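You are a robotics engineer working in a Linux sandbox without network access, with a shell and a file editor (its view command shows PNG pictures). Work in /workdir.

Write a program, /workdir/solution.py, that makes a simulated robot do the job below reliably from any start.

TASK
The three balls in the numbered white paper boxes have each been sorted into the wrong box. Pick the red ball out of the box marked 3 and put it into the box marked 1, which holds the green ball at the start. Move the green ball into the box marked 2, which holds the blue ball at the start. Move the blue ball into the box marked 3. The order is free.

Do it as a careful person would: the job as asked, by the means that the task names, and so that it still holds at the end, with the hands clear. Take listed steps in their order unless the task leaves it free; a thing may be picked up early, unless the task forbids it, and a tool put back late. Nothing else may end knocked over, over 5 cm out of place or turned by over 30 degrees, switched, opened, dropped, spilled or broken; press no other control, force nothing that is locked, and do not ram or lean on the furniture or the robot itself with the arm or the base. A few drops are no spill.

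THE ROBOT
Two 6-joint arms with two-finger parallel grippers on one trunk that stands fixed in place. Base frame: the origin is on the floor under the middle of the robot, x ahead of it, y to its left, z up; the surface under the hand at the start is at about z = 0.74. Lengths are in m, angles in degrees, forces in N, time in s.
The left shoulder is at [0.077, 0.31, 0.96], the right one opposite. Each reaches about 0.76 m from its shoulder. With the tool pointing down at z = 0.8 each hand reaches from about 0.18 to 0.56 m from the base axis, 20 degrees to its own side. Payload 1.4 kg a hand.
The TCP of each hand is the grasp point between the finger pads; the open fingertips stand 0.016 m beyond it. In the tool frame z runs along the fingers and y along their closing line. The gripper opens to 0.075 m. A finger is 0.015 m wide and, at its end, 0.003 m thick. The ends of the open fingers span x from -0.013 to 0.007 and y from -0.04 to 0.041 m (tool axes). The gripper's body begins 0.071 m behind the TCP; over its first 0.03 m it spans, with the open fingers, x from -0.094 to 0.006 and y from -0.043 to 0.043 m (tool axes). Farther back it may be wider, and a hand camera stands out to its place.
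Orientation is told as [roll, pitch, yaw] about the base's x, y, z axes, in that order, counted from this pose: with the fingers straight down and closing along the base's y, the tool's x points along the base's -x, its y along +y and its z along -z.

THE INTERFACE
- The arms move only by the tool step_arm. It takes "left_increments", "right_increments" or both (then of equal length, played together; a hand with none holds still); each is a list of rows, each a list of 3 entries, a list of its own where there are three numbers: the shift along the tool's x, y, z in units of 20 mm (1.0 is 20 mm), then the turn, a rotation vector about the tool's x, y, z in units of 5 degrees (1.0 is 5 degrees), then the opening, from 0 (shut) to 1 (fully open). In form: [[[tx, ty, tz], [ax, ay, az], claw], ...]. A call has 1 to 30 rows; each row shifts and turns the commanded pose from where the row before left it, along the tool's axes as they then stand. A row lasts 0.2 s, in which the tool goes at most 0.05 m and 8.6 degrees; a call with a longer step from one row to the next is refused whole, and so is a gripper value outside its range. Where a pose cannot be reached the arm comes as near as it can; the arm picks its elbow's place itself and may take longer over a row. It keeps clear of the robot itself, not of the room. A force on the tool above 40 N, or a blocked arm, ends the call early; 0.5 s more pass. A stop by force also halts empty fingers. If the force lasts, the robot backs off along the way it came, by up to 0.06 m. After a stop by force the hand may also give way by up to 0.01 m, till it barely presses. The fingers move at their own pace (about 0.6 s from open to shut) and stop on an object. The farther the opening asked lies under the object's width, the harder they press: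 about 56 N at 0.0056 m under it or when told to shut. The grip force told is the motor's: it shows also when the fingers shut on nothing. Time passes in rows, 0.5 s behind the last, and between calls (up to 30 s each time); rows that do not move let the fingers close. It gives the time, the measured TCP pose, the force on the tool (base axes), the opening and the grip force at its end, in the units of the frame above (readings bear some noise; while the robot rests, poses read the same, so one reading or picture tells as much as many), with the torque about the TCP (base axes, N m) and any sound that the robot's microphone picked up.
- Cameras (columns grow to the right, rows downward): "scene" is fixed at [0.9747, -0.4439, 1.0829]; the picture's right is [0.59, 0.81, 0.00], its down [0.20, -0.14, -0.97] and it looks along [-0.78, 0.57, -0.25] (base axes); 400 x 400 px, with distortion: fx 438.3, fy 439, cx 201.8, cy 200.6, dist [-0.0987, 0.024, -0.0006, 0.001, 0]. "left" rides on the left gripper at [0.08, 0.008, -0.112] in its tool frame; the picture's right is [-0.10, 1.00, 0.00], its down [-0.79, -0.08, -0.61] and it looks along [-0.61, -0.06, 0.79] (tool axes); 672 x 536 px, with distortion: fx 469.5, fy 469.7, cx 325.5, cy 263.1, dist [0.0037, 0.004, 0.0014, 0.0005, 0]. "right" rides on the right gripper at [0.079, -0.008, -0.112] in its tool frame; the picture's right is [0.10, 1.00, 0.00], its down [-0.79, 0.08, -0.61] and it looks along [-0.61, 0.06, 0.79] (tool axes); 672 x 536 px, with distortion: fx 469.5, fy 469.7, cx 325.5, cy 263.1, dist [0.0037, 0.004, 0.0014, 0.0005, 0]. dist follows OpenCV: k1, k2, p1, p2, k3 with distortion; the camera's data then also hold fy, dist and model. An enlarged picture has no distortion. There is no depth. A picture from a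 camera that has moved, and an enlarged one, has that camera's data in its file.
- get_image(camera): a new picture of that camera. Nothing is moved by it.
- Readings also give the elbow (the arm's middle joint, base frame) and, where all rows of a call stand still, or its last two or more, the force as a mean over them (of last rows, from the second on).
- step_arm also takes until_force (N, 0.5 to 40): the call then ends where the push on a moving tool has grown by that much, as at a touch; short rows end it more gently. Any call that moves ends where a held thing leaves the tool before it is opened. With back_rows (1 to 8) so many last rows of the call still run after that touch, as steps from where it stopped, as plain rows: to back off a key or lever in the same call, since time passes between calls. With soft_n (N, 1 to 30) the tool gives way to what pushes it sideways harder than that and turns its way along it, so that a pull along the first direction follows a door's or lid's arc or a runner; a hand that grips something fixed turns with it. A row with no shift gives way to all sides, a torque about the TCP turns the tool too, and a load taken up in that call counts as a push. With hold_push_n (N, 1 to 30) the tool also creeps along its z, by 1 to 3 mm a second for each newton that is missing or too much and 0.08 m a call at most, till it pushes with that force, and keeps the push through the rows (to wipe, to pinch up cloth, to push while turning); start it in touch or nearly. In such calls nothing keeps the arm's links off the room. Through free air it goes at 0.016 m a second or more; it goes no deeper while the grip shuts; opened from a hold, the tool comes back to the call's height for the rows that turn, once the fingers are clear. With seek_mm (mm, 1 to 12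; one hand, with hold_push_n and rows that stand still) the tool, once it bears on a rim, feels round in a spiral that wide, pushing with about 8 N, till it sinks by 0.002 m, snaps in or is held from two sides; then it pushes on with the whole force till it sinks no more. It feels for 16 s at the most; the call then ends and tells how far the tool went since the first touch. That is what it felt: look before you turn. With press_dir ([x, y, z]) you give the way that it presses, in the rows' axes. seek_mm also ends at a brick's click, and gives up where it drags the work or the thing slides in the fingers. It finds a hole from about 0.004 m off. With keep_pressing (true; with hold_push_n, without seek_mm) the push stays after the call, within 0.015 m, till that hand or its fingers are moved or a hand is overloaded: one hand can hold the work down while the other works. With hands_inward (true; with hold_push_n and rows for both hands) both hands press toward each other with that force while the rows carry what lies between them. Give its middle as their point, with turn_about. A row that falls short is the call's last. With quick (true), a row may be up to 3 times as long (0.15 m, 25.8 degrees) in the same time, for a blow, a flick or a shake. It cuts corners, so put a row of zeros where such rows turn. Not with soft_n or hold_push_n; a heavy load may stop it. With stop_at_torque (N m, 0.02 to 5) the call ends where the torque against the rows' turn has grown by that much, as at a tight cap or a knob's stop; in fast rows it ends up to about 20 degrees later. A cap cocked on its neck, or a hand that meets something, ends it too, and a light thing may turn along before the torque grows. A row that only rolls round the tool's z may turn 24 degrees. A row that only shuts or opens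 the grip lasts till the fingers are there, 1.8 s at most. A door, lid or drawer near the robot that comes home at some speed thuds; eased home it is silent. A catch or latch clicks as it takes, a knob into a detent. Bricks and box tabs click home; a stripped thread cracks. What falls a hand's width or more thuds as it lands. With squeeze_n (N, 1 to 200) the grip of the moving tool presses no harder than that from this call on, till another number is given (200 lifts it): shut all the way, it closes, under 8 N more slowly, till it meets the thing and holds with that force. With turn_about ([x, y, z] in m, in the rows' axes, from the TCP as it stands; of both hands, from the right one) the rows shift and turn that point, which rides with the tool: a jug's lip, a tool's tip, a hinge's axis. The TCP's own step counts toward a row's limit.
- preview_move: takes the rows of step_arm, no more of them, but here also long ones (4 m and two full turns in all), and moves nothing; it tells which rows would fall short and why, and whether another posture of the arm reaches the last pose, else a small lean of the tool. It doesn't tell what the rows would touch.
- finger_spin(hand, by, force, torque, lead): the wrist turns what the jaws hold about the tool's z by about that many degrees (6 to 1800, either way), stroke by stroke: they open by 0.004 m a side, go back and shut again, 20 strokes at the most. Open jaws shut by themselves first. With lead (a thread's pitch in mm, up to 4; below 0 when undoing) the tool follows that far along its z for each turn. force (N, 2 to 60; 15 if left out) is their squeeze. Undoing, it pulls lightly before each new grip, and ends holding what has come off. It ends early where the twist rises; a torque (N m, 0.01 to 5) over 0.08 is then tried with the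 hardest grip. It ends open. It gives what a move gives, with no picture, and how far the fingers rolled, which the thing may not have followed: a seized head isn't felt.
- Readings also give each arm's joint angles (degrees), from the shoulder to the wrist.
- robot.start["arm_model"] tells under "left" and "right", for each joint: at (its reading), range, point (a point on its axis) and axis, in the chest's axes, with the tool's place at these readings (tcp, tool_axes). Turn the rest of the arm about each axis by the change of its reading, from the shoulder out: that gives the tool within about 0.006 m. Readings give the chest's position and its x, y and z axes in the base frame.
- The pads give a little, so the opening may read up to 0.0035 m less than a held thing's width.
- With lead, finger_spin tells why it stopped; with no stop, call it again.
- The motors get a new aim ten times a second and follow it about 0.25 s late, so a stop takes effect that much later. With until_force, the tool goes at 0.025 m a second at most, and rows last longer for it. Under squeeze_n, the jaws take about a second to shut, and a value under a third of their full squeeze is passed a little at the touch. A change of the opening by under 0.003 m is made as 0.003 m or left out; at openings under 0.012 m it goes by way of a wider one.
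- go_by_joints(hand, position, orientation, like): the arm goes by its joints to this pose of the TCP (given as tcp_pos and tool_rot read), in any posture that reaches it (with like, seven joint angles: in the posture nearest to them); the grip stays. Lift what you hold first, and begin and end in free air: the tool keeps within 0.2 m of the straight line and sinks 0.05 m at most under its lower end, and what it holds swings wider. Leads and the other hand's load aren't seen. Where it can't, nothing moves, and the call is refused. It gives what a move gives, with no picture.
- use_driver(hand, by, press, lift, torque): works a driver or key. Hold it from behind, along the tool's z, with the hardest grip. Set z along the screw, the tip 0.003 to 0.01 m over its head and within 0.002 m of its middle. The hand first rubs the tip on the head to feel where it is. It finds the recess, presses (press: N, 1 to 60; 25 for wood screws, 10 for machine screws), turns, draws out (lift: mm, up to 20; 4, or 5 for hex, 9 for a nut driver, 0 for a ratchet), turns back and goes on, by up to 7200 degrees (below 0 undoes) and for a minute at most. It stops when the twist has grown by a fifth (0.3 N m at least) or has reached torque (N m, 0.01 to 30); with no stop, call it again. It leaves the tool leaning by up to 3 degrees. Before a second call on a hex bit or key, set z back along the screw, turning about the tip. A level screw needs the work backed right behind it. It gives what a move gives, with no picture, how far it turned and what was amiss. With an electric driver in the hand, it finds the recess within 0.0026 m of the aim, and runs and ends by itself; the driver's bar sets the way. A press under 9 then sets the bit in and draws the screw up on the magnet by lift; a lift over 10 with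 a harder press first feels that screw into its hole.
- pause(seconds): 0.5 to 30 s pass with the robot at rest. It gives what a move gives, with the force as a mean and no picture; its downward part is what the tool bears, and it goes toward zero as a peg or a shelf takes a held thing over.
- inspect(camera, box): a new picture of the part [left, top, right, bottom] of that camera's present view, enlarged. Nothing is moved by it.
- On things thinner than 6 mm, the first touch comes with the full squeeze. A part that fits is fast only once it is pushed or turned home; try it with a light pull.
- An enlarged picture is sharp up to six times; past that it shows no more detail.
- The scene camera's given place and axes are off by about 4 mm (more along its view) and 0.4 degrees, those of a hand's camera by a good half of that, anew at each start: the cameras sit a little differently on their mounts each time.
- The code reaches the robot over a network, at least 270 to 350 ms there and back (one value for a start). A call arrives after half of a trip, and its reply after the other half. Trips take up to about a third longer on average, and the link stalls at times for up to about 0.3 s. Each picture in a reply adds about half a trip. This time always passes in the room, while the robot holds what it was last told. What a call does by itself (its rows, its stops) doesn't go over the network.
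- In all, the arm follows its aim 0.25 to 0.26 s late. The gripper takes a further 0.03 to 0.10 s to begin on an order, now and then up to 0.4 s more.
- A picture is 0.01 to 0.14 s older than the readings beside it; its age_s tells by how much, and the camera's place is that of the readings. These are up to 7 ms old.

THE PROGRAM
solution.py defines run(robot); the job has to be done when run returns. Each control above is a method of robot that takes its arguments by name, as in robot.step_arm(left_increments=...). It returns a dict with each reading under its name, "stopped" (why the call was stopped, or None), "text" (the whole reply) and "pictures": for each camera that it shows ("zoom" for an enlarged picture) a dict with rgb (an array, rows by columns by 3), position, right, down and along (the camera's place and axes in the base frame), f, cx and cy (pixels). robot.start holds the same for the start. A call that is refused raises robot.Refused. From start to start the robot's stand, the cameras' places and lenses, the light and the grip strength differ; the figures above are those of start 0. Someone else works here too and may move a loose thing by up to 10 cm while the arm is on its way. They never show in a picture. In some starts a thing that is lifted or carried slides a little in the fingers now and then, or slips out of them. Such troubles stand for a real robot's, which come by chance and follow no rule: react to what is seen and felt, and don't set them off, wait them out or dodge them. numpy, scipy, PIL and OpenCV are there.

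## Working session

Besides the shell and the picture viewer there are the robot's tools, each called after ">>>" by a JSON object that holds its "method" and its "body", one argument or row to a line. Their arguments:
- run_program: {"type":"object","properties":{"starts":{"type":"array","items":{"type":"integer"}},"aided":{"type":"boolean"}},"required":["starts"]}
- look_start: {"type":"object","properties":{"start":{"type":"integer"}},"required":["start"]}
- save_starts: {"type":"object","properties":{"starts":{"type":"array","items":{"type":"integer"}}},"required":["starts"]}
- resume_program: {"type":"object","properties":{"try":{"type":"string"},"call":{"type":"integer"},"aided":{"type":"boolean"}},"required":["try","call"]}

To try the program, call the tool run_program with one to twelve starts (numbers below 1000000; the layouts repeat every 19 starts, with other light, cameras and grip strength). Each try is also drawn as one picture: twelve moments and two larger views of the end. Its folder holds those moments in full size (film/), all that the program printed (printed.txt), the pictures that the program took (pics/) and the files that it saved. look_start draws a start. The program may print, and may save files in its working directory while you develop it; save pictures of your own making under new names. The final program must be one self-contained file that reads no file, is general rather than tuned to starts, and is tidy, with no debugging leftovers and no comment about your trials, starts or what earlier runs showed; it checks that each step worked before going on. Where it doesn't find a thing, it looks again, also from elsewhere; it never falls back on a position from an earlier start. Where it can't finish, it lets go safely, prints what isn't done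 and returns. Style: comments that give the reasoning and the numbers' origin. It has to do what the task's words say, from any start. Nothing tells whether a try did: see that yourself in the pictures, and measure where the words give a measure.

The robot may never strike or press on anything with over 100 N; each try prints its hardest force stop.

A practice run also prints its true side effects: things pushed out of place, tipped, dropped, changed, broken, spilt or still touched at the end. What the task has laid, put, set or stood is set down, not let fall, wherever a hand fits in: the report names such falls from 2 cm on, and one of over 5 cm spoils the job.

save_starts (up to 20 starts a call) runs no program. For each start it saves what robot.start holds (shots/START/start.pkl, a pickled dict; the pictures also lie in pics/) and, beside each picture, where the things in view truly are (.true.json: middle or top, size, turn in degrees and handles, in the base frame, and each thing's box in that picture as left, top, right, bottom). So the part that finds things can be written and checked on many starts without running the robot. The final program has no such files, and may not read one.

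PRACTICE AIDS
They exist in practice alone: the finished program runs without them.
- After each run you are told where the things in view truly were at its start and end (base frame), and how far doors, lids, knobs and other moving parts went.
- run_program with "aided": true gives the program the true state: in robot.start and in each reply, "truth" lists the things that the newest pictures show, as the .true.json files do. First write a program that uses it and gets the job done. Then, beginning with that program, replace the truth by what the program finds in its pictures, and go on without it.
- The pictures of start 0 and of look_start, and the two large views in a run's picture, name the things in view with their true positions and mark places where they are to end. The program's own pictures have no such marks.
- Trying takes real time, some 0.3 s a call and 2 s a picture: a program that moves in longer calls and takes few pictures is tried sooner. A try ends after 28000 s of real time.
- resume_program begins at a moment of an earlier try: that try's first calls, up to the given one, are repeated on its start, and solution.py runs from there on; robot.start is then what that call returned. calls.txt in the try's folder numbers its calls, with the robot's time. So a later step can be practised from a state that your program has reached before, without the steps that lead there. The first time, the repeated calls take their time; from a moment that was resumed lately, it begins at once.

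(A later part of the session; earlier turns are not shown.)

View /tmp/a.png

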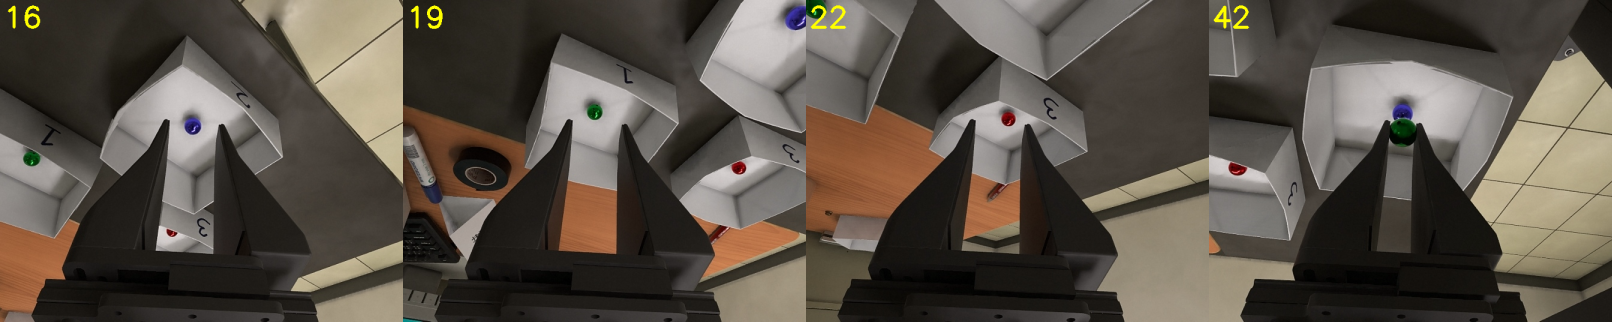

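```bash
cd /workdir && ls && wc -l core.py dev.py && sed -n 1,420p core.py
```

```text
__pycache__
an0.py
an1.py
an2.py
an3.py
an4.py
an5.py
an6.py
an7.py
an8.py
an9.py
base_dev.py
build.sh
core.py
core_v1.py
core_v2.py
core_v3.py
dev.py
lg.sh
mont.py
pics
runs
shots
show.py
sm.sh
solution.py
start0
t1.py
t2.py
t3.py
vis.py
x1.py
 1002 core.py
   53 dev.py
 1055 total
"""Sort three balls into their numbered paper boxes.

The hand's readings are off by degrees, so everything is aimed through the hand's own
camera: the balls serve as marks to calibrate the arm, the fingertips to calibrate the
camera's mount. The job runs as a loop of look, pick, carry, set down and check, so a
box that was moved or a ball that slipped is only a new state to go on from.
Lengths are in m; angles in radians unless a name or comment says degrees.
"""
import cv2
import numpy as np
from scipy.ndimage import map_coordinates
from scipy.optimize import least_squares
from scipy.spatial.transform import Rotation

# From the task: the box that each ball starts in, and the one it belongs in.
START_BOX = {"green": 1, "blue": 2, "red": 3}
GOAL_BOX = {"green": 2, "blue": 3, "red": 1}

# Sizes of the things. The table's height only fixes the frame: each hand's height over it
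# is calibrated from the balls.
TABLE = 0.74
FLOOR = TABLE + 0.002           # inside a box
RIM = TABLE + 0.048             # highest point of a box's wall
BOX_HALF = 0.055                # half side; the paper walls bulge by some 0.004 around it
BALL_R = 0.0075
BALL_Z = FLOOR + BALL_R

# The finger in the tool frame, from the data sheet and its outline in the cameras: a wedge
# with a straight edge on the camera's side. Rows: z, x of the slanting edge, thickness.
FINGER_EDGE = 0.007
FINGER = np.array([[0.016, -0.006, 0.003], [0.008, -0.013, 0.005], [-0.006, -0.024, 0.009],
                   [-0.028, -0.042, 0.020], [-0.039, -0.054, 0.025], [-0.051, -0.094, 0.027],
                   [-0.100, -0.094, 0.027]])
FULL_OPENING = 0.075
PICK_OPENING = 0.026            # 0.0055 of play on either side of a ball
RELEASE_OPENING = 0.022
SQUEEZE = 20                    # N; ample for a ball of a few grams
HOVER = 0.060                   # over the grasp: the tips then clear a rim by 0.014
# Heights of the TCP for sideways moves. Friction in the joints lets the hand sink by up to 0.02
# on the way, so the tips keep 0.04 over the rims. Off the boxes other things may stand on the
# table, so a search stays as high as the hands start.
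CARRY = RIM + 0.04 + FINGER[0, 0]
SEARCH = 0.97

UP = np.array([0.0, 0.0, 1.0])
DOWN = np.diag([-1.0, 1.0, -1.0])       # tool axes at roll = pitch = yaw = 0


class Setback(Exception):
    """A step did not work; the job goes on from a fresh look."""


# ---------------------------------------------------------------- geometry

def unit(v):
    return v / np.linalg.norm(v, axis=-1, keepdims=True)


def dot(a, b):
    return (a * b).sum(-1)


def turn(rot, v):
    """Apply matrices to vectors; both may be stacks."""
    return (rot @ v[..., None])[..., 0]


def tool_axes(degrees):
    """Tool axes for [roll, pitch, yaw] as the robot tells them."""
    return Rotation.from_euler("xyz", degrees, degrees=True).as_matrix() @ DOWN


def angle_between(a, b):
    return np.arccos(np.clip(((a * b).sum((-1, -2)) - 1) / 2, -1, 1))


def grasp_point(rot):
    """Where in the tool frame a ball's middle lies when it and the fingertips share a floor.

    A leaning finger stands on its corner, so the ball is taken nearer to the straight edge:
    that leaves 0.005 or more of pad all round the contact for leans up to 40 degrees.
    """
    sin, cos = -rot[..., 2, 0], -rot[..., 2, 2]
    tip_z, tip_x = FINGER[0, :2]
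    lowest = np.maximum(FINGER_EDGE * sin, tip_x * sin) + tip_z * cos
    x = FINGER_EDGE - 0.0095 + 0.007 * np.clip(sin, 0, 0.6)
    return np.stack([x, 0 * x, (lowest - BALL_R - x * sin) / cos], -1)


def finger_outline(opening, levels):
    """The four corners of both fingers' cross-sections at these z: (2, levels, 4, 3)."""
    far, thick = (np.interp(-levels, -FINGER[:, 0], FINGER[:, k]) for k in (1, 2))
    near = np.full_like(far, FINGER_EDGE)
    return np.array([np.stack([np.stack([x, side * (opening / 2 + t), levels], -1)
                               for x in (near, far) for t in (0 * thick, thick)], 1)
                     for side in (-1, 1)])


class Box:
    def __init__(self, centre, yaw):
        self.centre, self.yaw = np.array(centre), yaw

    def depth(self, points):
        """How far inside the walls the points are, seen from above; outside is negative."""
        c, s = np.cos(self.yaw), np.sin(self.yaw)
        over = abs((points[..., :2] - self.centre) @ np.array([[c, -s], [s, c]])) - BOX_HALF
        return -np.linalg.norm(np.maximum(over, 0), axis=-1) - np.minimum(over.max(-1), 0)

    def spot(self):
        """Where a ball in the middle of the box would be."""
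        return np.append(self.centre, BALL_Z)


# ---------------------------------------------------------------- pictures

def camera_axes(pic):
    return np.array([pic["right"], pic["down"], pic["along"]], float).T


def lens(pic):
    matrix = np.array([[pic["f"], 0, pic["cx"]], [0, pic.get("fy", pic["f"]), pic["cy"]], [0, 0, 1.0]])
    return matrix, np.array(pic.get("dist", np.zeros(5)), float)


def pixel_rays(pic, pixels):
    flat = cv2.undistortPoints(np.asarray(pixels, float).reshape(-1, 1, 2), *lens(pic))[:, 0]
    return unit(np.c_[flat, np.ones(len(flat))])


def to_pixels(pic, points):
    """Pixels of points given in the camera's frame (OpenCV's lens model)."""
    matrix, (k1, k2, p1, p2, _) = lens(pic)
    x, y = (points[..., k] / np.maximum(points[..., 2], 1e-3) for k in (0, 1))
    r2 = np.minimum(x * x + y * y, 2.0)
    radial = 1 + k1 * r2 + k2 * r2 * r2
    u = x * radial + 2 * p1 * x * y + p2 * (r2 + 2 * x * x)
    v = y * radial + 2 * p2 * x * y + p1 * (r2 + 2 * y * y)
    return np.stack([u * matrix[0, 0] + matrix[0, 2], v * matrix[1, 1] + matrix[1, 2]], -1)


def colour_mask(rgb, colour):
    """Pixels in which the ball's channel clearly leads the other two."""
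    smooth = cv2.GaussianBlur(rgb.astype(np.float32), (0, 0), 0.8)
    k = "rgb".index(colour[0])
    own = smooth[..., k]
    a, b = (smooth[..., j] for j in range(3) if j != k)
    lead = (own - np.maximum(a, b)) / (own + 12)        # the 12 keeps dark grain out
    # Wood and orange plastic lead in red as well, but less, and with more green than blue.
    mask = (lead > 0.45) & (a - b < 0.15 * own) if colour == "red" else lead > 0.3
    return cv2.morphologyEx(mask.astype(np.uint8), cv2.MORPH_CLOSE, np.ones((3, 3), np.uint8))


SPOKES = 72


def blob_edge(light, u, v, radius):
    """The steepest step along spokes that cross a blob's rim, to a fraction of a pixel."""
    height, width = light.shape[:2]
    angle = np.linspace(0, 2 * np.pi, SPOKES, endpoint=False)
    span = max(2.5, 0.2 * radius)
    steps = np.arange(max(radius - span, 0.5), radius + span + 1, 0.25)
    x, y = u + np.outer(np.cos(angle), steps), v + np.outer(np.sin(angle), steps)
    profile = np.stack([map_coordinates(light[..., k], [y, x], order=1, mode="nearest")
                        for k in range(3)], -1)
    slope = np.linalg.norm(profile[:, 4:] - profile[:, :-4], axis=-1)
    peak = slope.argmax(1)
    weight = np.clip(slope - 0.6 * slope.max(1, keepdims=True), 0, None)
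    weight *= abs(np.arange(slope.shape[1]) - peak[:, None]) < 10
    reach = weight @ steps[2:-2] / np.maximum(weight.sum(1), 1e-9)
    good = ((peak > 0) & (peak < slope.shape[1] - 1)
            & (x[:, -1] > 0) & (x[:, -1] < width - 1) & (y[:, -1] > 0) & (y[:, -1] < height - 1))
    return np.c_[u + np.cos(angle) * reach, v + np.sin(angle) * reach][good]


def fit_cone(rays, tolerance):
    """Axis and half angle of the cone that most rays lie on, and how many do (RANSAC)."""
    rng = np.random.default_rng(0)
    triples = rays[rng.random((100, len(rays))).argsort(1)[:, :3]]
    axes = unit(np.cross(triples[:, 1] - triples[:, 0], triples[:, 2] - triples[:, 0]) + 1e-15)
    halves = np.arccos(np.clip(dot(axes, triples[:, 0]), -1, 1))
    on_cone = abs(np.arccos(np.clip(axes @ rays.T, -1, 1)) - halves[:, None]) < tolerance
    keep = on_cone[on_cone.sum(1).argmax()]
    for _ in range(3):
        normal = np.linalg.lstsq(rays[keep], np.ones(keep.sum()), rcond=None)[0]
        axis, half = unit(normal), np.arccos(min(1.0, 1 / np.linalg.norm(normal)))
        keep = abs(np.arccos(np.clip(rays @ axis, -1, 1)) - half) < tolerance
        if keep.sum() < 6:
            break
    return axis, half, keep.sum()


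def round_blobs(pic, colour):
    """Ball-like blobs as (ray, distance, its uncertainty), in the camera's frame.

    A sphere's outline is a cone of rays; with the radius known, its angle gives the distance.
    """
    # Blur is even in linear light, so that is where the edge keeps its place.
    light = cv2.GaussianBlur((pic["rgb"].astype(np.float32) / 255) ** 2.2, (0, 0), 0.8)
    found = []
    for contour in cv2.findContours(colour_mask(pic["rgb"], colour), cv2.RETR_EXTERNAL,
                                    cv2.CHAIN_APPROX_NONE)[0]:
        (u, v), radius = cv2.minEnclosingCircle(contour)
        if radius < 2.5 or cv2.contourArea(cv2.convexHull(contour)) < 0.55 * np.pi * radius ** 2:
            continue
        edge = blob_edge(light, u, v, radius)
        if len(edge) < SPOKES / 2:
            continue
        ray, half, count = fit_cone(pixel_rays(pic, edge), max(0.5, 0.015 * radius) / pic["f"])
        if count < SPOKES / 2 or not 0.7 < half * pic["f"] / radius < 1.4:
            continue
        # The glossy rim mirrors its surroundings: the edge shows 0.15 px and 0.7 % too far in.
        distance = BALL_R / np.sin(1.007 * half + 0.15 / pic["f"]) * 1.014
        found.append((ray, distance, distance * (0.004 + 0.25 / radius) * (SPOKES / count) ** 3))
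    return found


def find_fingertips(pic, outlines, tips):
    """Pixels of both fingertips, from their expected outlines and places; None if they don't show.

    The dark pair is matched as a whole against a light ground, up to 45 px (0.014 of error in the
    camera's mount) from where it is expected. Then each apex is measured by itself.
    """
    bright = cv2.GaussianBlur(pic["rgb"].max(2).astype(np.float32), (0, 0), 0.6)
    pair = np.ones_like(bright)
    for outline in outlines:
        cv2.fillConvexPoly(pair, cv2.convexHull(outline.round().astype(np.int32)), 0)
    slack = 45
    (left, top), (right, bottom) = (tips.min(0) - [20, 10]).astype(int), (tips.max(0) + [20, 20]).astype(int)
    match = cv2.matchTemplate(bright[top - slack:bottom + slack, left - slack:right + slack],
                              pair[top:bottom, left:right], cv2.TM_CCOEFF_NORMED)
    _, likeness, _, shift = cv2.minMaxLoc(match)
    if likeness < 0.6:
        return None
    half, fine, found = 14, 4, []
    for guess in tips + shift - slack:
        patch = cv2.getRectSubPix(bright, (2 * half + 1,) * 2, tuple(map(float, guess)))
        patch = cv2.resize(patch, None, fx=fine, fy=fine, interpolation=cv2.INTER_CUBIC)
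        dark = (patch < np.percentile(patch, [2, 50]).mean()).astype(np.uint8)
        _, labels, stats, _ = cv2.connectedComponentsWithStats(dark)
        finger = labels == 1 + stats[1:, cv2.CC_STAT_AREA].argmax()
        apex = np.flatnonzero(finger.any(1))[0]
        if abs(apex / fine - half) > 5:
            return None
        column = np.nonzero(finger[apex + 2 * fine:apex + 6 * fine])[1].mean()
        found.append(guess + np.array([column + 0.5, apex]) / fine - 0.5 - half)
    return np.array(found)


class View:
    """A hand camera's picture, kept with the tool's reading so that it follows the calibration."""

    def __init__(self, hand, pic):
        self.hand, self.pic, self.opening = hand, pic, hand.opening
        self.read_rot = camera_axes(pic) @ hand.camera_rot.T
        self.read_pos = np.array(pic["position"]) - self.read_rot @ hand.told_mount

    def camera(self):
        pos, rot = self.hand.corrected(self.read_pos, self.read_rot)
        return pos + rot @ self.hand.mount, rot @ self.hand.camera_rot

    def pixels(self, points):
        origin, axes = self.camera()
        return to_pixels(self.pic, (points - origin) @ axes)

    def tool_pixels(self, points):
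        return to_pixels(self.pic, (points - self.hand.mount) @ self.hand.camera_rot)

    def unhidden(self):
        """Mask of the picture without the gripper."""
        mask = np.ones(self.pic["rgb"].shape[:2], np.uint8)
        for finger in self.tool_pixels(finger_outline(self.opening, FINGER[:-1, 0])):
            for pair in zip(finger, finger[1:]):
                cv2.fillConvexPoly(mask, cv2.convexHull(np.vstack(pair).astype(np.int32)), 0)
        body = self.tool_pixels(np.array([FINGER_EDGE, 0, FINGER[-2, 0]]))
        mask[int(body[1]):] = 0
        return cv2.erode(mask, np.ones((15, 15), np.uint8))


class Sighting:
    """One ball in one view."""

    def __init__(self, view, ray, distance, spread):
        self.view, self.ray, self.distance, self.spread = view, ray, distance, spread

    def by_size(self):
        origin, axes = self.view.camera()
        return origin + self.distance * axes @ self.ray

    def on_floor(self):
        origin, axes = self.view.camera()
        ray = axes @ self.ray
        return origin + ray * (BALL_Z - origin[2]) / min(ray[2], -0.05)

    def place(self):
        """A close, enlarged view measures the distance better than the calibrated floor does."""
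        return self.by_size() if self.spread < 0.0025 else self.on_floor()


def find_boxes(view, middle, reach):
    """Box outlines within reach of a point, as (Box, how well it fits, share of it in view).

    A floor point belongs to a box only if the picture is white over it at every height of the
    wall. That map of footprints is matched with a square at all turns. A true box fits by 0.5
    to 0.8; a white area with a single straight edge can't get past 0.45.
    """
    cell, band = 0.002, 0.008
    size = int((BOX_HALF * 1.42 + band) / cell) + 1
    cells = size + int(reach / cell)
    rgb = cv2.GaussianBlur(view.pic["rgb"].astype(np.float32), (0, 0), 1.0)
    white = 2 * rgb.min(2) - rgb.max(2)                 # bright, less the colourfulness
    seen = view.unhidden()
    # Walls in shade have about half the brightness of a lit box floor, the mat a quarter.
    white = np.clip((white / max(np.percentile(white[seen > 0], 98), 60) - 0.3) / 0.25, 0, 1)
    ticks = np.arange(-cells, cells + 1) * cell
    grid = np.stack(np.meshgrid(ticks, ticks, indexing="ij"), -1)
    foot, known = np.ones(grid.shape[:2], np.float32), np.ones(grid.shape[:2], bool)
    for z in np.linspace(TABLE, RIM + 0.004, 3):        # a rim that flares out looks higher
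        at = view.pixels(np.dstack([grid + middle[:2], np.full(grid.shape[:2], z)])).astype(np.float32)
        visible = cv2.remap(seen, at, None, cv2.INTER_NEAREST) > 0
        foot = np.where(visible, np.minimum(foot, cv2.remap(white, at, None, cv2.INTER_LINEAR)), foot)
        known &= visible
    # One dark sample rules a point out; white with a hidden sample tells nothing.
    vote = np.where(known, 2 * foot - 1, np.minimum(2 * foot - 1, 0)).astype(np.float32)
    known = (known | (vote < -0.5)).astype(np.float32)

    patch = grid[cells - size:cells + size + 1, cells - size:cells + size + 1]
    yaws = np.radians(np.arange(-45, 45, 3))
    kernels = []
    for yaw in yaws:
        depth = Box((0, 0), yaw).depth(patch)
        edge = np.where(abs(depth) < band, np.sin(np.pi * depth / band), 0)
        inside = depth > band
        kernels.append((0.75 * edge / abs(edge).sum() + 0.25 * inside / inside.sum()).astype(np.float32))
    scores = np.array([cv2.filter2D(vote, -1, k, borderType=cv2.BORDER_CONSTANT) for k in kernels])
    best = np.where(np.linalg.norm(grid, axis=-1) <= reach, scores.max(0), -1)
    found = []
    while best.max() > 0.1:
        i, j = np.unravel_index(best.argmax(), best.shape)
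        k = scores[:, i, j].argmax()
        share = cv2.filter2D(known, -1, abs(kernels[k]), borderType=cv2.BORDER_CONSTANT)[i, j]
        found.append((Box(grid[i, j] + middle[:2], yaws[k]), best[i, j] / share, share))
        best[np.linalg.norm(grid - grid[i, j], axis=-1) < 1.8 * BOX_HALF] = -1
    return found


# ---------------------------------------------------------------- an arm

class Hand:
    """One arm: its true pose from its readings, its reach and its moves."""

    def __init__(self, robot, side):
        self.robot, self.side = robot, side
        self.note(robot.start)
        self.grip = self.opening                        # the opening last asked for
        self.still = True
        self.home = self.read_pos, self.read_rot

        model = robot.start["arm_model"][side]
        chest, chest_axes = np.array(robot.start["chest position"]), np.array(robot.start["chest axes"])
        points = chest + np.array(model["point"]) @ chest_axes
        axes = np.array(model["axis"]) @ chest_axes
        base, shoulder, _, elbow, wrist, side_joint, roll_joint = points
        # The last two axes meet in one point, a short link beyond the first wrist joint.
        cross = roll_joint + axes[6] * dot(side_joint - roll_joint, axes[6])
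        self.base = np.append(base[:2], shoulder[2])
        self.shoulder_out = np.linalg.norm(shoulder - self.base)
        self.links = [np.linalg.norm(a - b) for a, b in ((shoulder, elbow), (elbow, wrist), (wrist, cross))]
        self.cross = (cross - chest - np.array(model["tcp"]) @ chest_axes) @ self.read_rot

        pic = robot.start["pictures"][side]
        self.camera_rot = self.read_rot.T @ camera_axes(pic)
        self.told_mount = (np.array(pic["position"]) - self.read_pos) @ self.read_rot
        self.mount, self.mount_known = self.told_mount, False
        self.errors = np.zeros(8)                       # joints 2 to 6, then a shift
        self.tracks = {colour: [] for colour in GOAL_BOX}

    def note(self, reply):
        self.read_pos = np.array(reply[self.side + "_tcp_pos"])
        self.read_rot = tool_axes(reply[self.side + "_tool_rot"])
        self.opening = reply[self.side + "_gripper_width"]
        self.lift = reply[self.side + "_force"][2]

    # -- kinematics

    def skeleton(self, pos, rot):
        """Points and axes of joints 2 to 6 for tool poses, with the elbow up."""
        upper, fore, short = self.links
        cross, along = pos + rot @ self.cross, rot[..., 2]
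        out = unit((cross - self.base) * [1, 1, 0])
        normal = np.cross(UP, out)
        last = unit(along - normal * dot(along, normal)[..., None])
        shoulder, wrist = self.base + self.shoulder_out * out, cross - short * last
        span = np.linalg.norm(wrist - shoulder, axis=-1, keepdims=True)
        line = (wrist - shoulder) / span
        foot = (upper ** 2 - fore ** 2 + span ** 2) / (2 * span)
        elbow = shoulder + foot * line + np.sqrt(np.maximum(upper ** 2 - foot ** 2, 0)) * np.cross(line, normal)
        return [shoulder, elbow, wrist, cross, cross], [normal, normal, normal, np.cross(normal, last), along]

    def correction(self, pos, rot, errors):
        """The turn and shift that take a read pose to the true one, if joints are off by errors."""
        total, shift = np.eye(3), errors[5:]
        for point, axis, angle in zip(*self.skeleton(pos, rot), errors):
            step = Rotation.from_rotvec(axis * angle).as_matrix()
            total, shift = total @ step, shift + turn(total, point - turn(step, point))
        return total, shift

    def corrected(self, pos, rot, errors=None):
        total, shift = self.correction(pos, rot, self.errors if errors is None else errors)
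        return turn(total, pos) + shift, total @ rot

    def reading_for(self, pos, rot):
        """What the arm reads when the tool truly has this pose."""
        read = pos, rot
        for _ in range(3):
            total, shift = self.correction(*read, self.errors)
            back = np.swapaxes(total, -1, -2)
            read = turn(back, pos - shift), back @ rot
        return read

    def pose(self):
```

```bash
cd /workdir && sed -n 420,760p core.py
```

```text
    def pose(self):
        return self.corrected(self.read_pos, self.read_rot)

    def reaches(self, pos, rot):
        """Whether poses are in reach, with room left for corrections."""
        pos, rot = self.reading_for(pos, rot)
        (shoulder, elbow, wrist, cross, _), axes = self.skeleton(pos, rot)
        span = np.linalg.norm(wrist - shoulder, axis=-1)
        # The first wrist joint goes to 88 degrees, counted from a forearm kinked by 14; the
        # roll goes to 118, counted from the camera facing the shoulder.
        bend = dot(unit(wrist - elbow), unit(cross - wrist))
        roll = dot(rot[..., 1], axes[0])
        return ((span < sum(self.links[:2]) - 0.012) & (span > 0.17) & (cross[..., 0] > 0.2)
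                & (bend > np.cos(np.radians(98))) & (roll > np.cos(np.radians(108))))

    # -- calibration

    def calibrate_mount(self, view):
        """Shift the camera in the tool frame till the fingertips are where it sees them."""
        # Just under its apex a finger's middle is a little over half its thickness from the pad.
        tips = np.array([[FINGER_EDGE, side * (view.opening / 2 + 0.0017), FINGER[0, 0]] for side in (-1, 1)])
        outlines = view.tool_pixels(finger_outline(view.opening, FINGER[:3, 0])).reshape(2, -1, 2)
        pixels = find_fingertips(view.pic, outlines, view.tool_pixels(tips))
        if pixels is None:
            return
        rays = pixel_rays(view.pic, pixels) @ self.camera_rot.T

        def misses(mount):
            # A tip is found to 0.0002; the data sheet puts the mount within 0.0025.
            return np.r_[np.cross(tips - mount, rays).ravel() / 0.0002, (mount - self.told_mount) / 0.0025]
        self.mount = least_squares(misses, self.mount, x_scale=0.001).x
        self.mount_known = True
        self.calibrate_joints()

    def calibrate_joints(self):
        """Find the joint errors with which all balls lie on the floor and stay where they are.

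        Sightings are only compared with the next one of the same ball, so a ball that has moved
        costs a single outlier, which the robust loss sets aside.
        """
        seen = [s for track in self.tracks.values() for s in track]
        if not seen:
            return
        follows = np.array([k > 0 for track in self.tracks.values() for k in range(len(track))])[1:]
        read = np.array([s.view.read_pos for s in seen]), np.array([s.view.read_rot for s in seen])
        rays = np.array([self.camera_rot @ s.ray for s in seen])
        distance, spread = np.array([(s.distance, s.spread) for s in seen]).T
        slack = 0.001 + 0.004 * distance                # play that the model leaves out

        def misses(errors):
            pos, rot = self.corrected(*read, errors)
            origin, ray = pos + rot @ self.mount, turn(rot, rays)
            length = (BALL_Z - origin[:, 2]) / np.minimum(ray[:, 2], -0.05)
            place = (origin + ray * length[:, None])[:, :2]
            drift = np.diff(place, axis=0) / np.hypot(slack[1:], slack[:-1])[:, None]
            return np.r_[(length - distance) / np.hypot(spread, slack), drift[follows].ravel(),
                         errors[:5] / np.radians([1.5, 1.5, 5, 5, 5]),
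                         (self.corrected(*self.home, errors)[0] - self.home[0]) / 0.02]
        for loss in ("soft_l1", "cauchy"):
            self.errors = least_squares(misses, self.errors, loss=loss, f_scale=1.5, x_scale=0.01).x

    # -- motion

    def play(self, rows, **options):
        self.still = False
        for first in range(0, len(rows), 30):
            reply = self.robot.step_arm(**{self.side + "_increments": rows[first:first + 30]}, **options)
            self.note(reply)
            if reply["stopped"]:
                raise Setback(f"the {self.side} arm {reply['stopped']}")

    def move(self, pos, rot, step=0.04, **options):
        """Go straight to a true pose, easing in and out, by at most step and 8 degrees a row.

        The rows cover the gap from the present reading, so the command keeps whatever lead the
        soft joints need, and a repeat takes up what is left.
        """
        read_pos, read_rot = self.reading_for(pos, rot)
        way, twist = read_pos - self.read_pos, Rotation.from_matrix(self.read_rot.T @ read_rot).as_rotvec()
        count = int(np.pi / 2 * max(np.linalg.norm(way) / step, np.linalg.norm(twist) / np.radians(8))) + 1
        done = (1 - np.cos(np.linspace(0, np.pi, count + 1))) / 2
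        rows = []
        for before, part in zip(done, np.diff(done)):
            axes = self.read_rot @ Rotation.from_rotvec(twist * before).as_matrix()
            rows.append([(way @ axes * part / 0.02).tolist(), (np.degrees(twist) * part / 5).tolist(),
                         float(np.clip(self.grip / FULL_OPENING, 0, 1))])
        self.play(rows, **options)

    def settle(self, pos, rot, tolerance, tries=6, step=0.04):
        """Repeat a move till joint friction is overcome; returns the distance left."""
        for _ in range(tries):
            self.move(pos, rot, step)
            miss = np.linalg.norm(self.pose()[0] - pos)
            if miss < tolerance:
                break
        return miss

    def pressing(self):
        # The joints' friction alone shows as up to 4 N upward.
        return self.lift > 5.5

    def lower(self, pos, rot, tolerance, step=0.012):
        """Come down to a pose.

        Turning back up would reverse the friction in the joints, which then stick and jump, so a
        hand that has got too low only corrects sideways.
        """
        for attempt in range(4):
            self.move(np.append(pos[:2], min(pos[2], self.pose()[0][2])), rot, step)
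            miss = self.pose()[0] - pos
            if miss[2] > 0.01 and (attempt > 1 or self.pressing()):
                raise Setback(f"something is in the way of the {self.side} hand")
            if np.linalg.norm(miss[:2]) < tolerance and miss[2] < 2 * tolerance:
                return

    def touch_down(self, pos, rot):
        """The last stretch, aimed 0.003 too low: the floor sets the height, at about 0.4 N a mm."""
        for _ in range(2):
            self.move(pos - 0.003 * UP, rot, 0.004)
            if self.pose()[0][2] < pos[2] + 0.002 or self.pressing():
                return

        self.grip = opening
        self.play([[[0, 0, 0], [0, 0, 0], opening / FULL_OPENING]], squeeze_n=SQUEEZE)

    def holds_ball(self):
        # The pads give, so a held ball reads up to 0.0035 under its width.
        return self.grip == 0 and 2 * BALL_R - 0.005 < self.opening < 2 * BALL_R + 0.003

    def rise(self, height=CARRY):
        """Straight up, if the hand is lower than this."""
        pos, rot = self.pose()
        if pos[2] < height - 0.008:
            self.settle(np.append(pos[:2], height), rot, 0.008, tries=3, step=0.02)

    def travel(self, pos, rot):
        """To a pose over the rims, by way of the carrying height; slowly with a ball."""
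        self.rise()
        step = 0.02 if self.holds_ball() else 0.04
        if pos[2] >= CARRY:
            self.move(pos, rot, step)
        else:
            self.settle(np.append(pos[:2], CARRY), rot, 0.008, tries=2, step=step)
            self.lower(pos, rot, 0.004, 0.02)

    def rest(self):
        """The links swing on for about a second after a move, unseen by the motors' readings."""
        if not self.still:
            self.note(self.robot.pause(seconds=0.7))
            self.still = True

    def picture(self, around=None):
        """A new view: whole, or enlarged three times around a point."""
        self.rest()
        if around is None:
            return View(self, self.robot.get_image(camera=self.side)["pictures"][self.side])
        pic, (pos, rot) = self.robot.start["pictures"][self.side], self.pose()
        size = np.array(pic["rgb"].shape[1::-1])
        middle = to_pixels(pic, ((around - pos) @ rot - self.mount) @ self.camera_rot)
        corner = np.clip(middle - size / 6, 0, size - size // 3).astype(int)
        box = np.r_[corner, corner + size // 3].tolist()
        return View(self, self.robot.inspect(camera=self.side, box=box)["pictures"]["zoom"])

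    def orientations(self, point, yaws, leans):
        """Tool axes with a level closing line; yaws (degrees) count from the arm's direction."""
        azimuth = np.degrees(np.arctan2(*(point - self.base)[1::-1]))
        yaw, lean = (a.ravel() for a in np.meshgrid(yaws, leans))
        return tool_axes(np.c_[0 * yaw, -lean, azimuth + yaw]), yaw, lean

    def viewpoint(self, point, swing, height, behind_tips=False):
        """A pose that shows a point from about 0.3 away: over the fingertips, or else behind them."""
        rots, yaw, lean = self.orientations(point, swing + np.arange(-30, 31, 15), np.arange(-10, 41, 5))
        sight = unit(self.camera_rot @ [0, -0.28, 1])
        distances = (0.32, 0.27, 0.38, 0.46, 0.56, 0.68)
        if behind_tips:
            sight, distances = unit([FINGER_EDGE, 0, FINGER[0, 0]] - self.mount), (0.26, 0.30)
        for distance in distances:
            pos = point - rots @ (self.mount + distance * sight)
            cost = np.where(self.reaches(pos, rots) & (pos[:, 2] > height),
                            abs(lean - 5) + abs(yaw - swing) / 2, np.inf)
            if np.isfinite(cost.min()):
                return pos[cost.argmin()], rots[cost.argmin()]
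        return None

    def held_point(self, view, colour):
        """Where in the tool frame the held ball is, since it may have slid; None if it doesn't show."""
        for ray, distance, _ in round_blobs(view.pic, colour):
            point = self.mount + distance * self.camera_rot @ ray
            if np.linalg.norm(point - [0, 0, BALL_R]) < 0.015:
                return point * [1, 0, 1]
        return None

    def climb(self):
        """Up to the search height, drawing back a little since the reach is shorter there."""
        self.rise()
        pos, rot = self.pose()
        if pos[2] < SEARCH - 0.04:
            self.move(np.append(pos[:2] + 0.06 * unit(self.base[:2] - pos[:2]), SEARCH - 0.01), rot)

    def park(self):
        """Out to its own side, high over the table and out of the other arm's way."""
        outward = np.sign(self.base[1])
        if self.pose()[0][1] * outward < abs(self.base[1]):
            self.climb()
            self.move(np.append(self.base[:2] + [0.22, 0.03 * outward], SEARCH + 0.01), DOWN)


# ---------------------------------------------------------------- the job

class Job:
    def __init__(self, robot):
        self.robot = robot
        self.hands = [Hand(robot, side) for side in ("right", "left")]
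        self.hand = self.hands[0]
        self.balls = {}             # colour: Sighting; missing while held or lost
        self.last_place = {}        # colour: where it was last seen or let go of
        self.boxes = {}             # number: Box
        self.load = None            # (colour, box it is bound for) of the ball in the hand
        self.doubts = []            # places that a close look failed to confirm

    # -- seeing

    def read_balls(self, view):
        """Take in the balls that lie on the table in a view; returns their colours."""
        hand, colours = view.hand, []
        for colour in GOAL_BOX:
            if self.load and colour == self.load[0]:
                continue
            fits = []
            for blob in round_blobs(view.pic, colour):
                seen = Sighting(view, *blob)
                # Of the right size for its place on the table: 15 % allows for the tool's
                # error before calibration, and rules out caps and pens.
                misfit = np.linalg.norm(seen.by_size() - seen.on_floor())
                if misfit < 0.15 * seen.distance + min(seen.spread, 0.05 * seen.distance):
                    away = np.linalg.norm(seen.on_floor() - self.last_place.get(colour, seen.on_floor()))
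                    fits.append((misfit + seen.spread + 0.2 * away, seen))
            if not fits:
                continue
            seen, known = min(fits, key=lambda fit: fit[0])[1], self.balls.get(colour)
            elsewhere = known is None or np.linalg.norm(seen.place() - known.place()) > 0.04
            if elsewhere and self.box_of(colour):
                continue                                # a look-alike: the ball lies in a box
            if elsewhere or seen.distance < 1.2 * known.distance:
                self.balls[colour] = seen
            hand.tracks[colour].append(seen)
            colours.append(colour)
        if colours:
            hand.calibrate_joints()
        self.last_place.update({colour: seen.place() for colour, seen in self.balls.items()})
        return colours

    def box_of(self, colour):
        """The number of the box that a ball was last seen in, or None."""
        if colour in self.balls:
            for number, box in self.boxes.items():
                if box.depth(self.last_place[colour]) > 0:
                    return number
        return None

    def look_at(self, point, swing=0, height=CARRY):
        """A view of a point, with its balls taken in; None if the arm has no pose for that."""
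        pose = self.hand.viewpoint(point, swing, height)
        if pose is None:
            return None
        self.hand.travel(*pose)
        view = self.hand.picture()
        for colour in self.read_balls(view):
            if np.linalg.norm(self.last_place[colour] - point) < 0.08:
                self.read_balls(self.hand.picture(around=self.last_place[colour]))
        return view

    def find_box(self, number):
        """Measure a box in a view that is centred on it.

        A box is moved by 0.1 at most and is wider than that, so it stays nearer to its own old
        place than to any other box.
        """
        old = self.boxes[number].spot()
        others = [box.centre for n, box in self.boxes.items() if n != number]
        looks = [(old, CARRY)] + [(old + [0.08 * x, 0.08 * y, 0], SEARCH)
                                  for x, y in ((-1, 0), (0, 1), (0, -1), (1, 0))]
        for _ in range(8):
            if not looks:
                break
            point, height = looks.pop(0)
            view = self.look_at(point, height=height)
            for box, fit, share in find_boxes(view, old, 0.12) if view else []:
                if fit < 0.45 or share < 0.5 or np.linalg.norm(others - box.centre, axis=1).min() < 0.08:
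                    continue
                if np.linalg.norm(box.spot() - point) < 0.025 and share > 0.7:
                    self.boxes[number] = box
                    return
                looks.insert(0, (box.spot(), CARRY))
                break
        raise Setback(f"box {number} is nowhere in view")

    def find_ball(self, colour):
        """Look from other sides into the boxes near its last place, then over the whole table."""
        around = self.last_place.get(colour, np.array([0.45, 0.0, BALL_Z]))    # where both arms reach
        near = sorted((box.spot() for box in self.boxes.values() if box.depth(around) > -0.1),
                      key=lambda spot: np.linalg.norm(spot - around))
        looks = [(spot, swing, CARRY) for spot in near for swing in (70, -70)]
        # A view from the search height covers about 0.3 by 0.4.
        table = [np.array([x, y, BALL_Z]) for x in (0.3, 0.45, 0.62) for y in np.arange(-0.5, 0.6, 0.2)]
        table.sort(key=lambda point: np.linalg.norm(point - around))
        looks += [(point, 0, SEARCH) for point in [around] + table]
        for hand in sorted(self.hands, key=lambda h: h is not self.hand):
            self.take_over(hand)
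            for point, swing, height in looks:
                if height == SEARCH:
                    if np.linalg.norm((point - hand.base)[:2]) > 0.7 or point[1] * np.sign(hand.base[1]) < -0.2:
                        continue
                    hand.climb()
                self.look_at(point, swing, height)
                if colour in self.balls:
                    return
        raise Setback(f"the {colour} ball is nowhere in view")

    def calibrate_camera(self):
        """Hold the fingertips in front of a white box, where they show best, the nearest box first."""
        hand = self.hand
        spots = [box.spot() for box in self.boxes.values()] or list(self.last_place.values())
        for spot in sorted(spots, key=lambda spot: np.linalg.norm(spot - hand.base)):
            pose = None if hand.mount_known else hand.viewpoint(spot, 0, CARRY, behind_tips=True)
            if pose is not None:
                hand.grip = PICK_OPENING
                hand.travel(*pose)
                view = hand.picture()
                hand.calibrate_mount(view)
                self.read_balls(view)

    def name_boxes(self):
        """See each ball from near by, which calibrates the arm, and name the boxes by their balls."""
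        views = []
        for colour in sorted(START_BOX, key=lambda c: c not in self.balls):
            if colour not in self.balls:
                self.find_ball(colour)
            for _ in range(2):
                point = self.last_place[colour]
```

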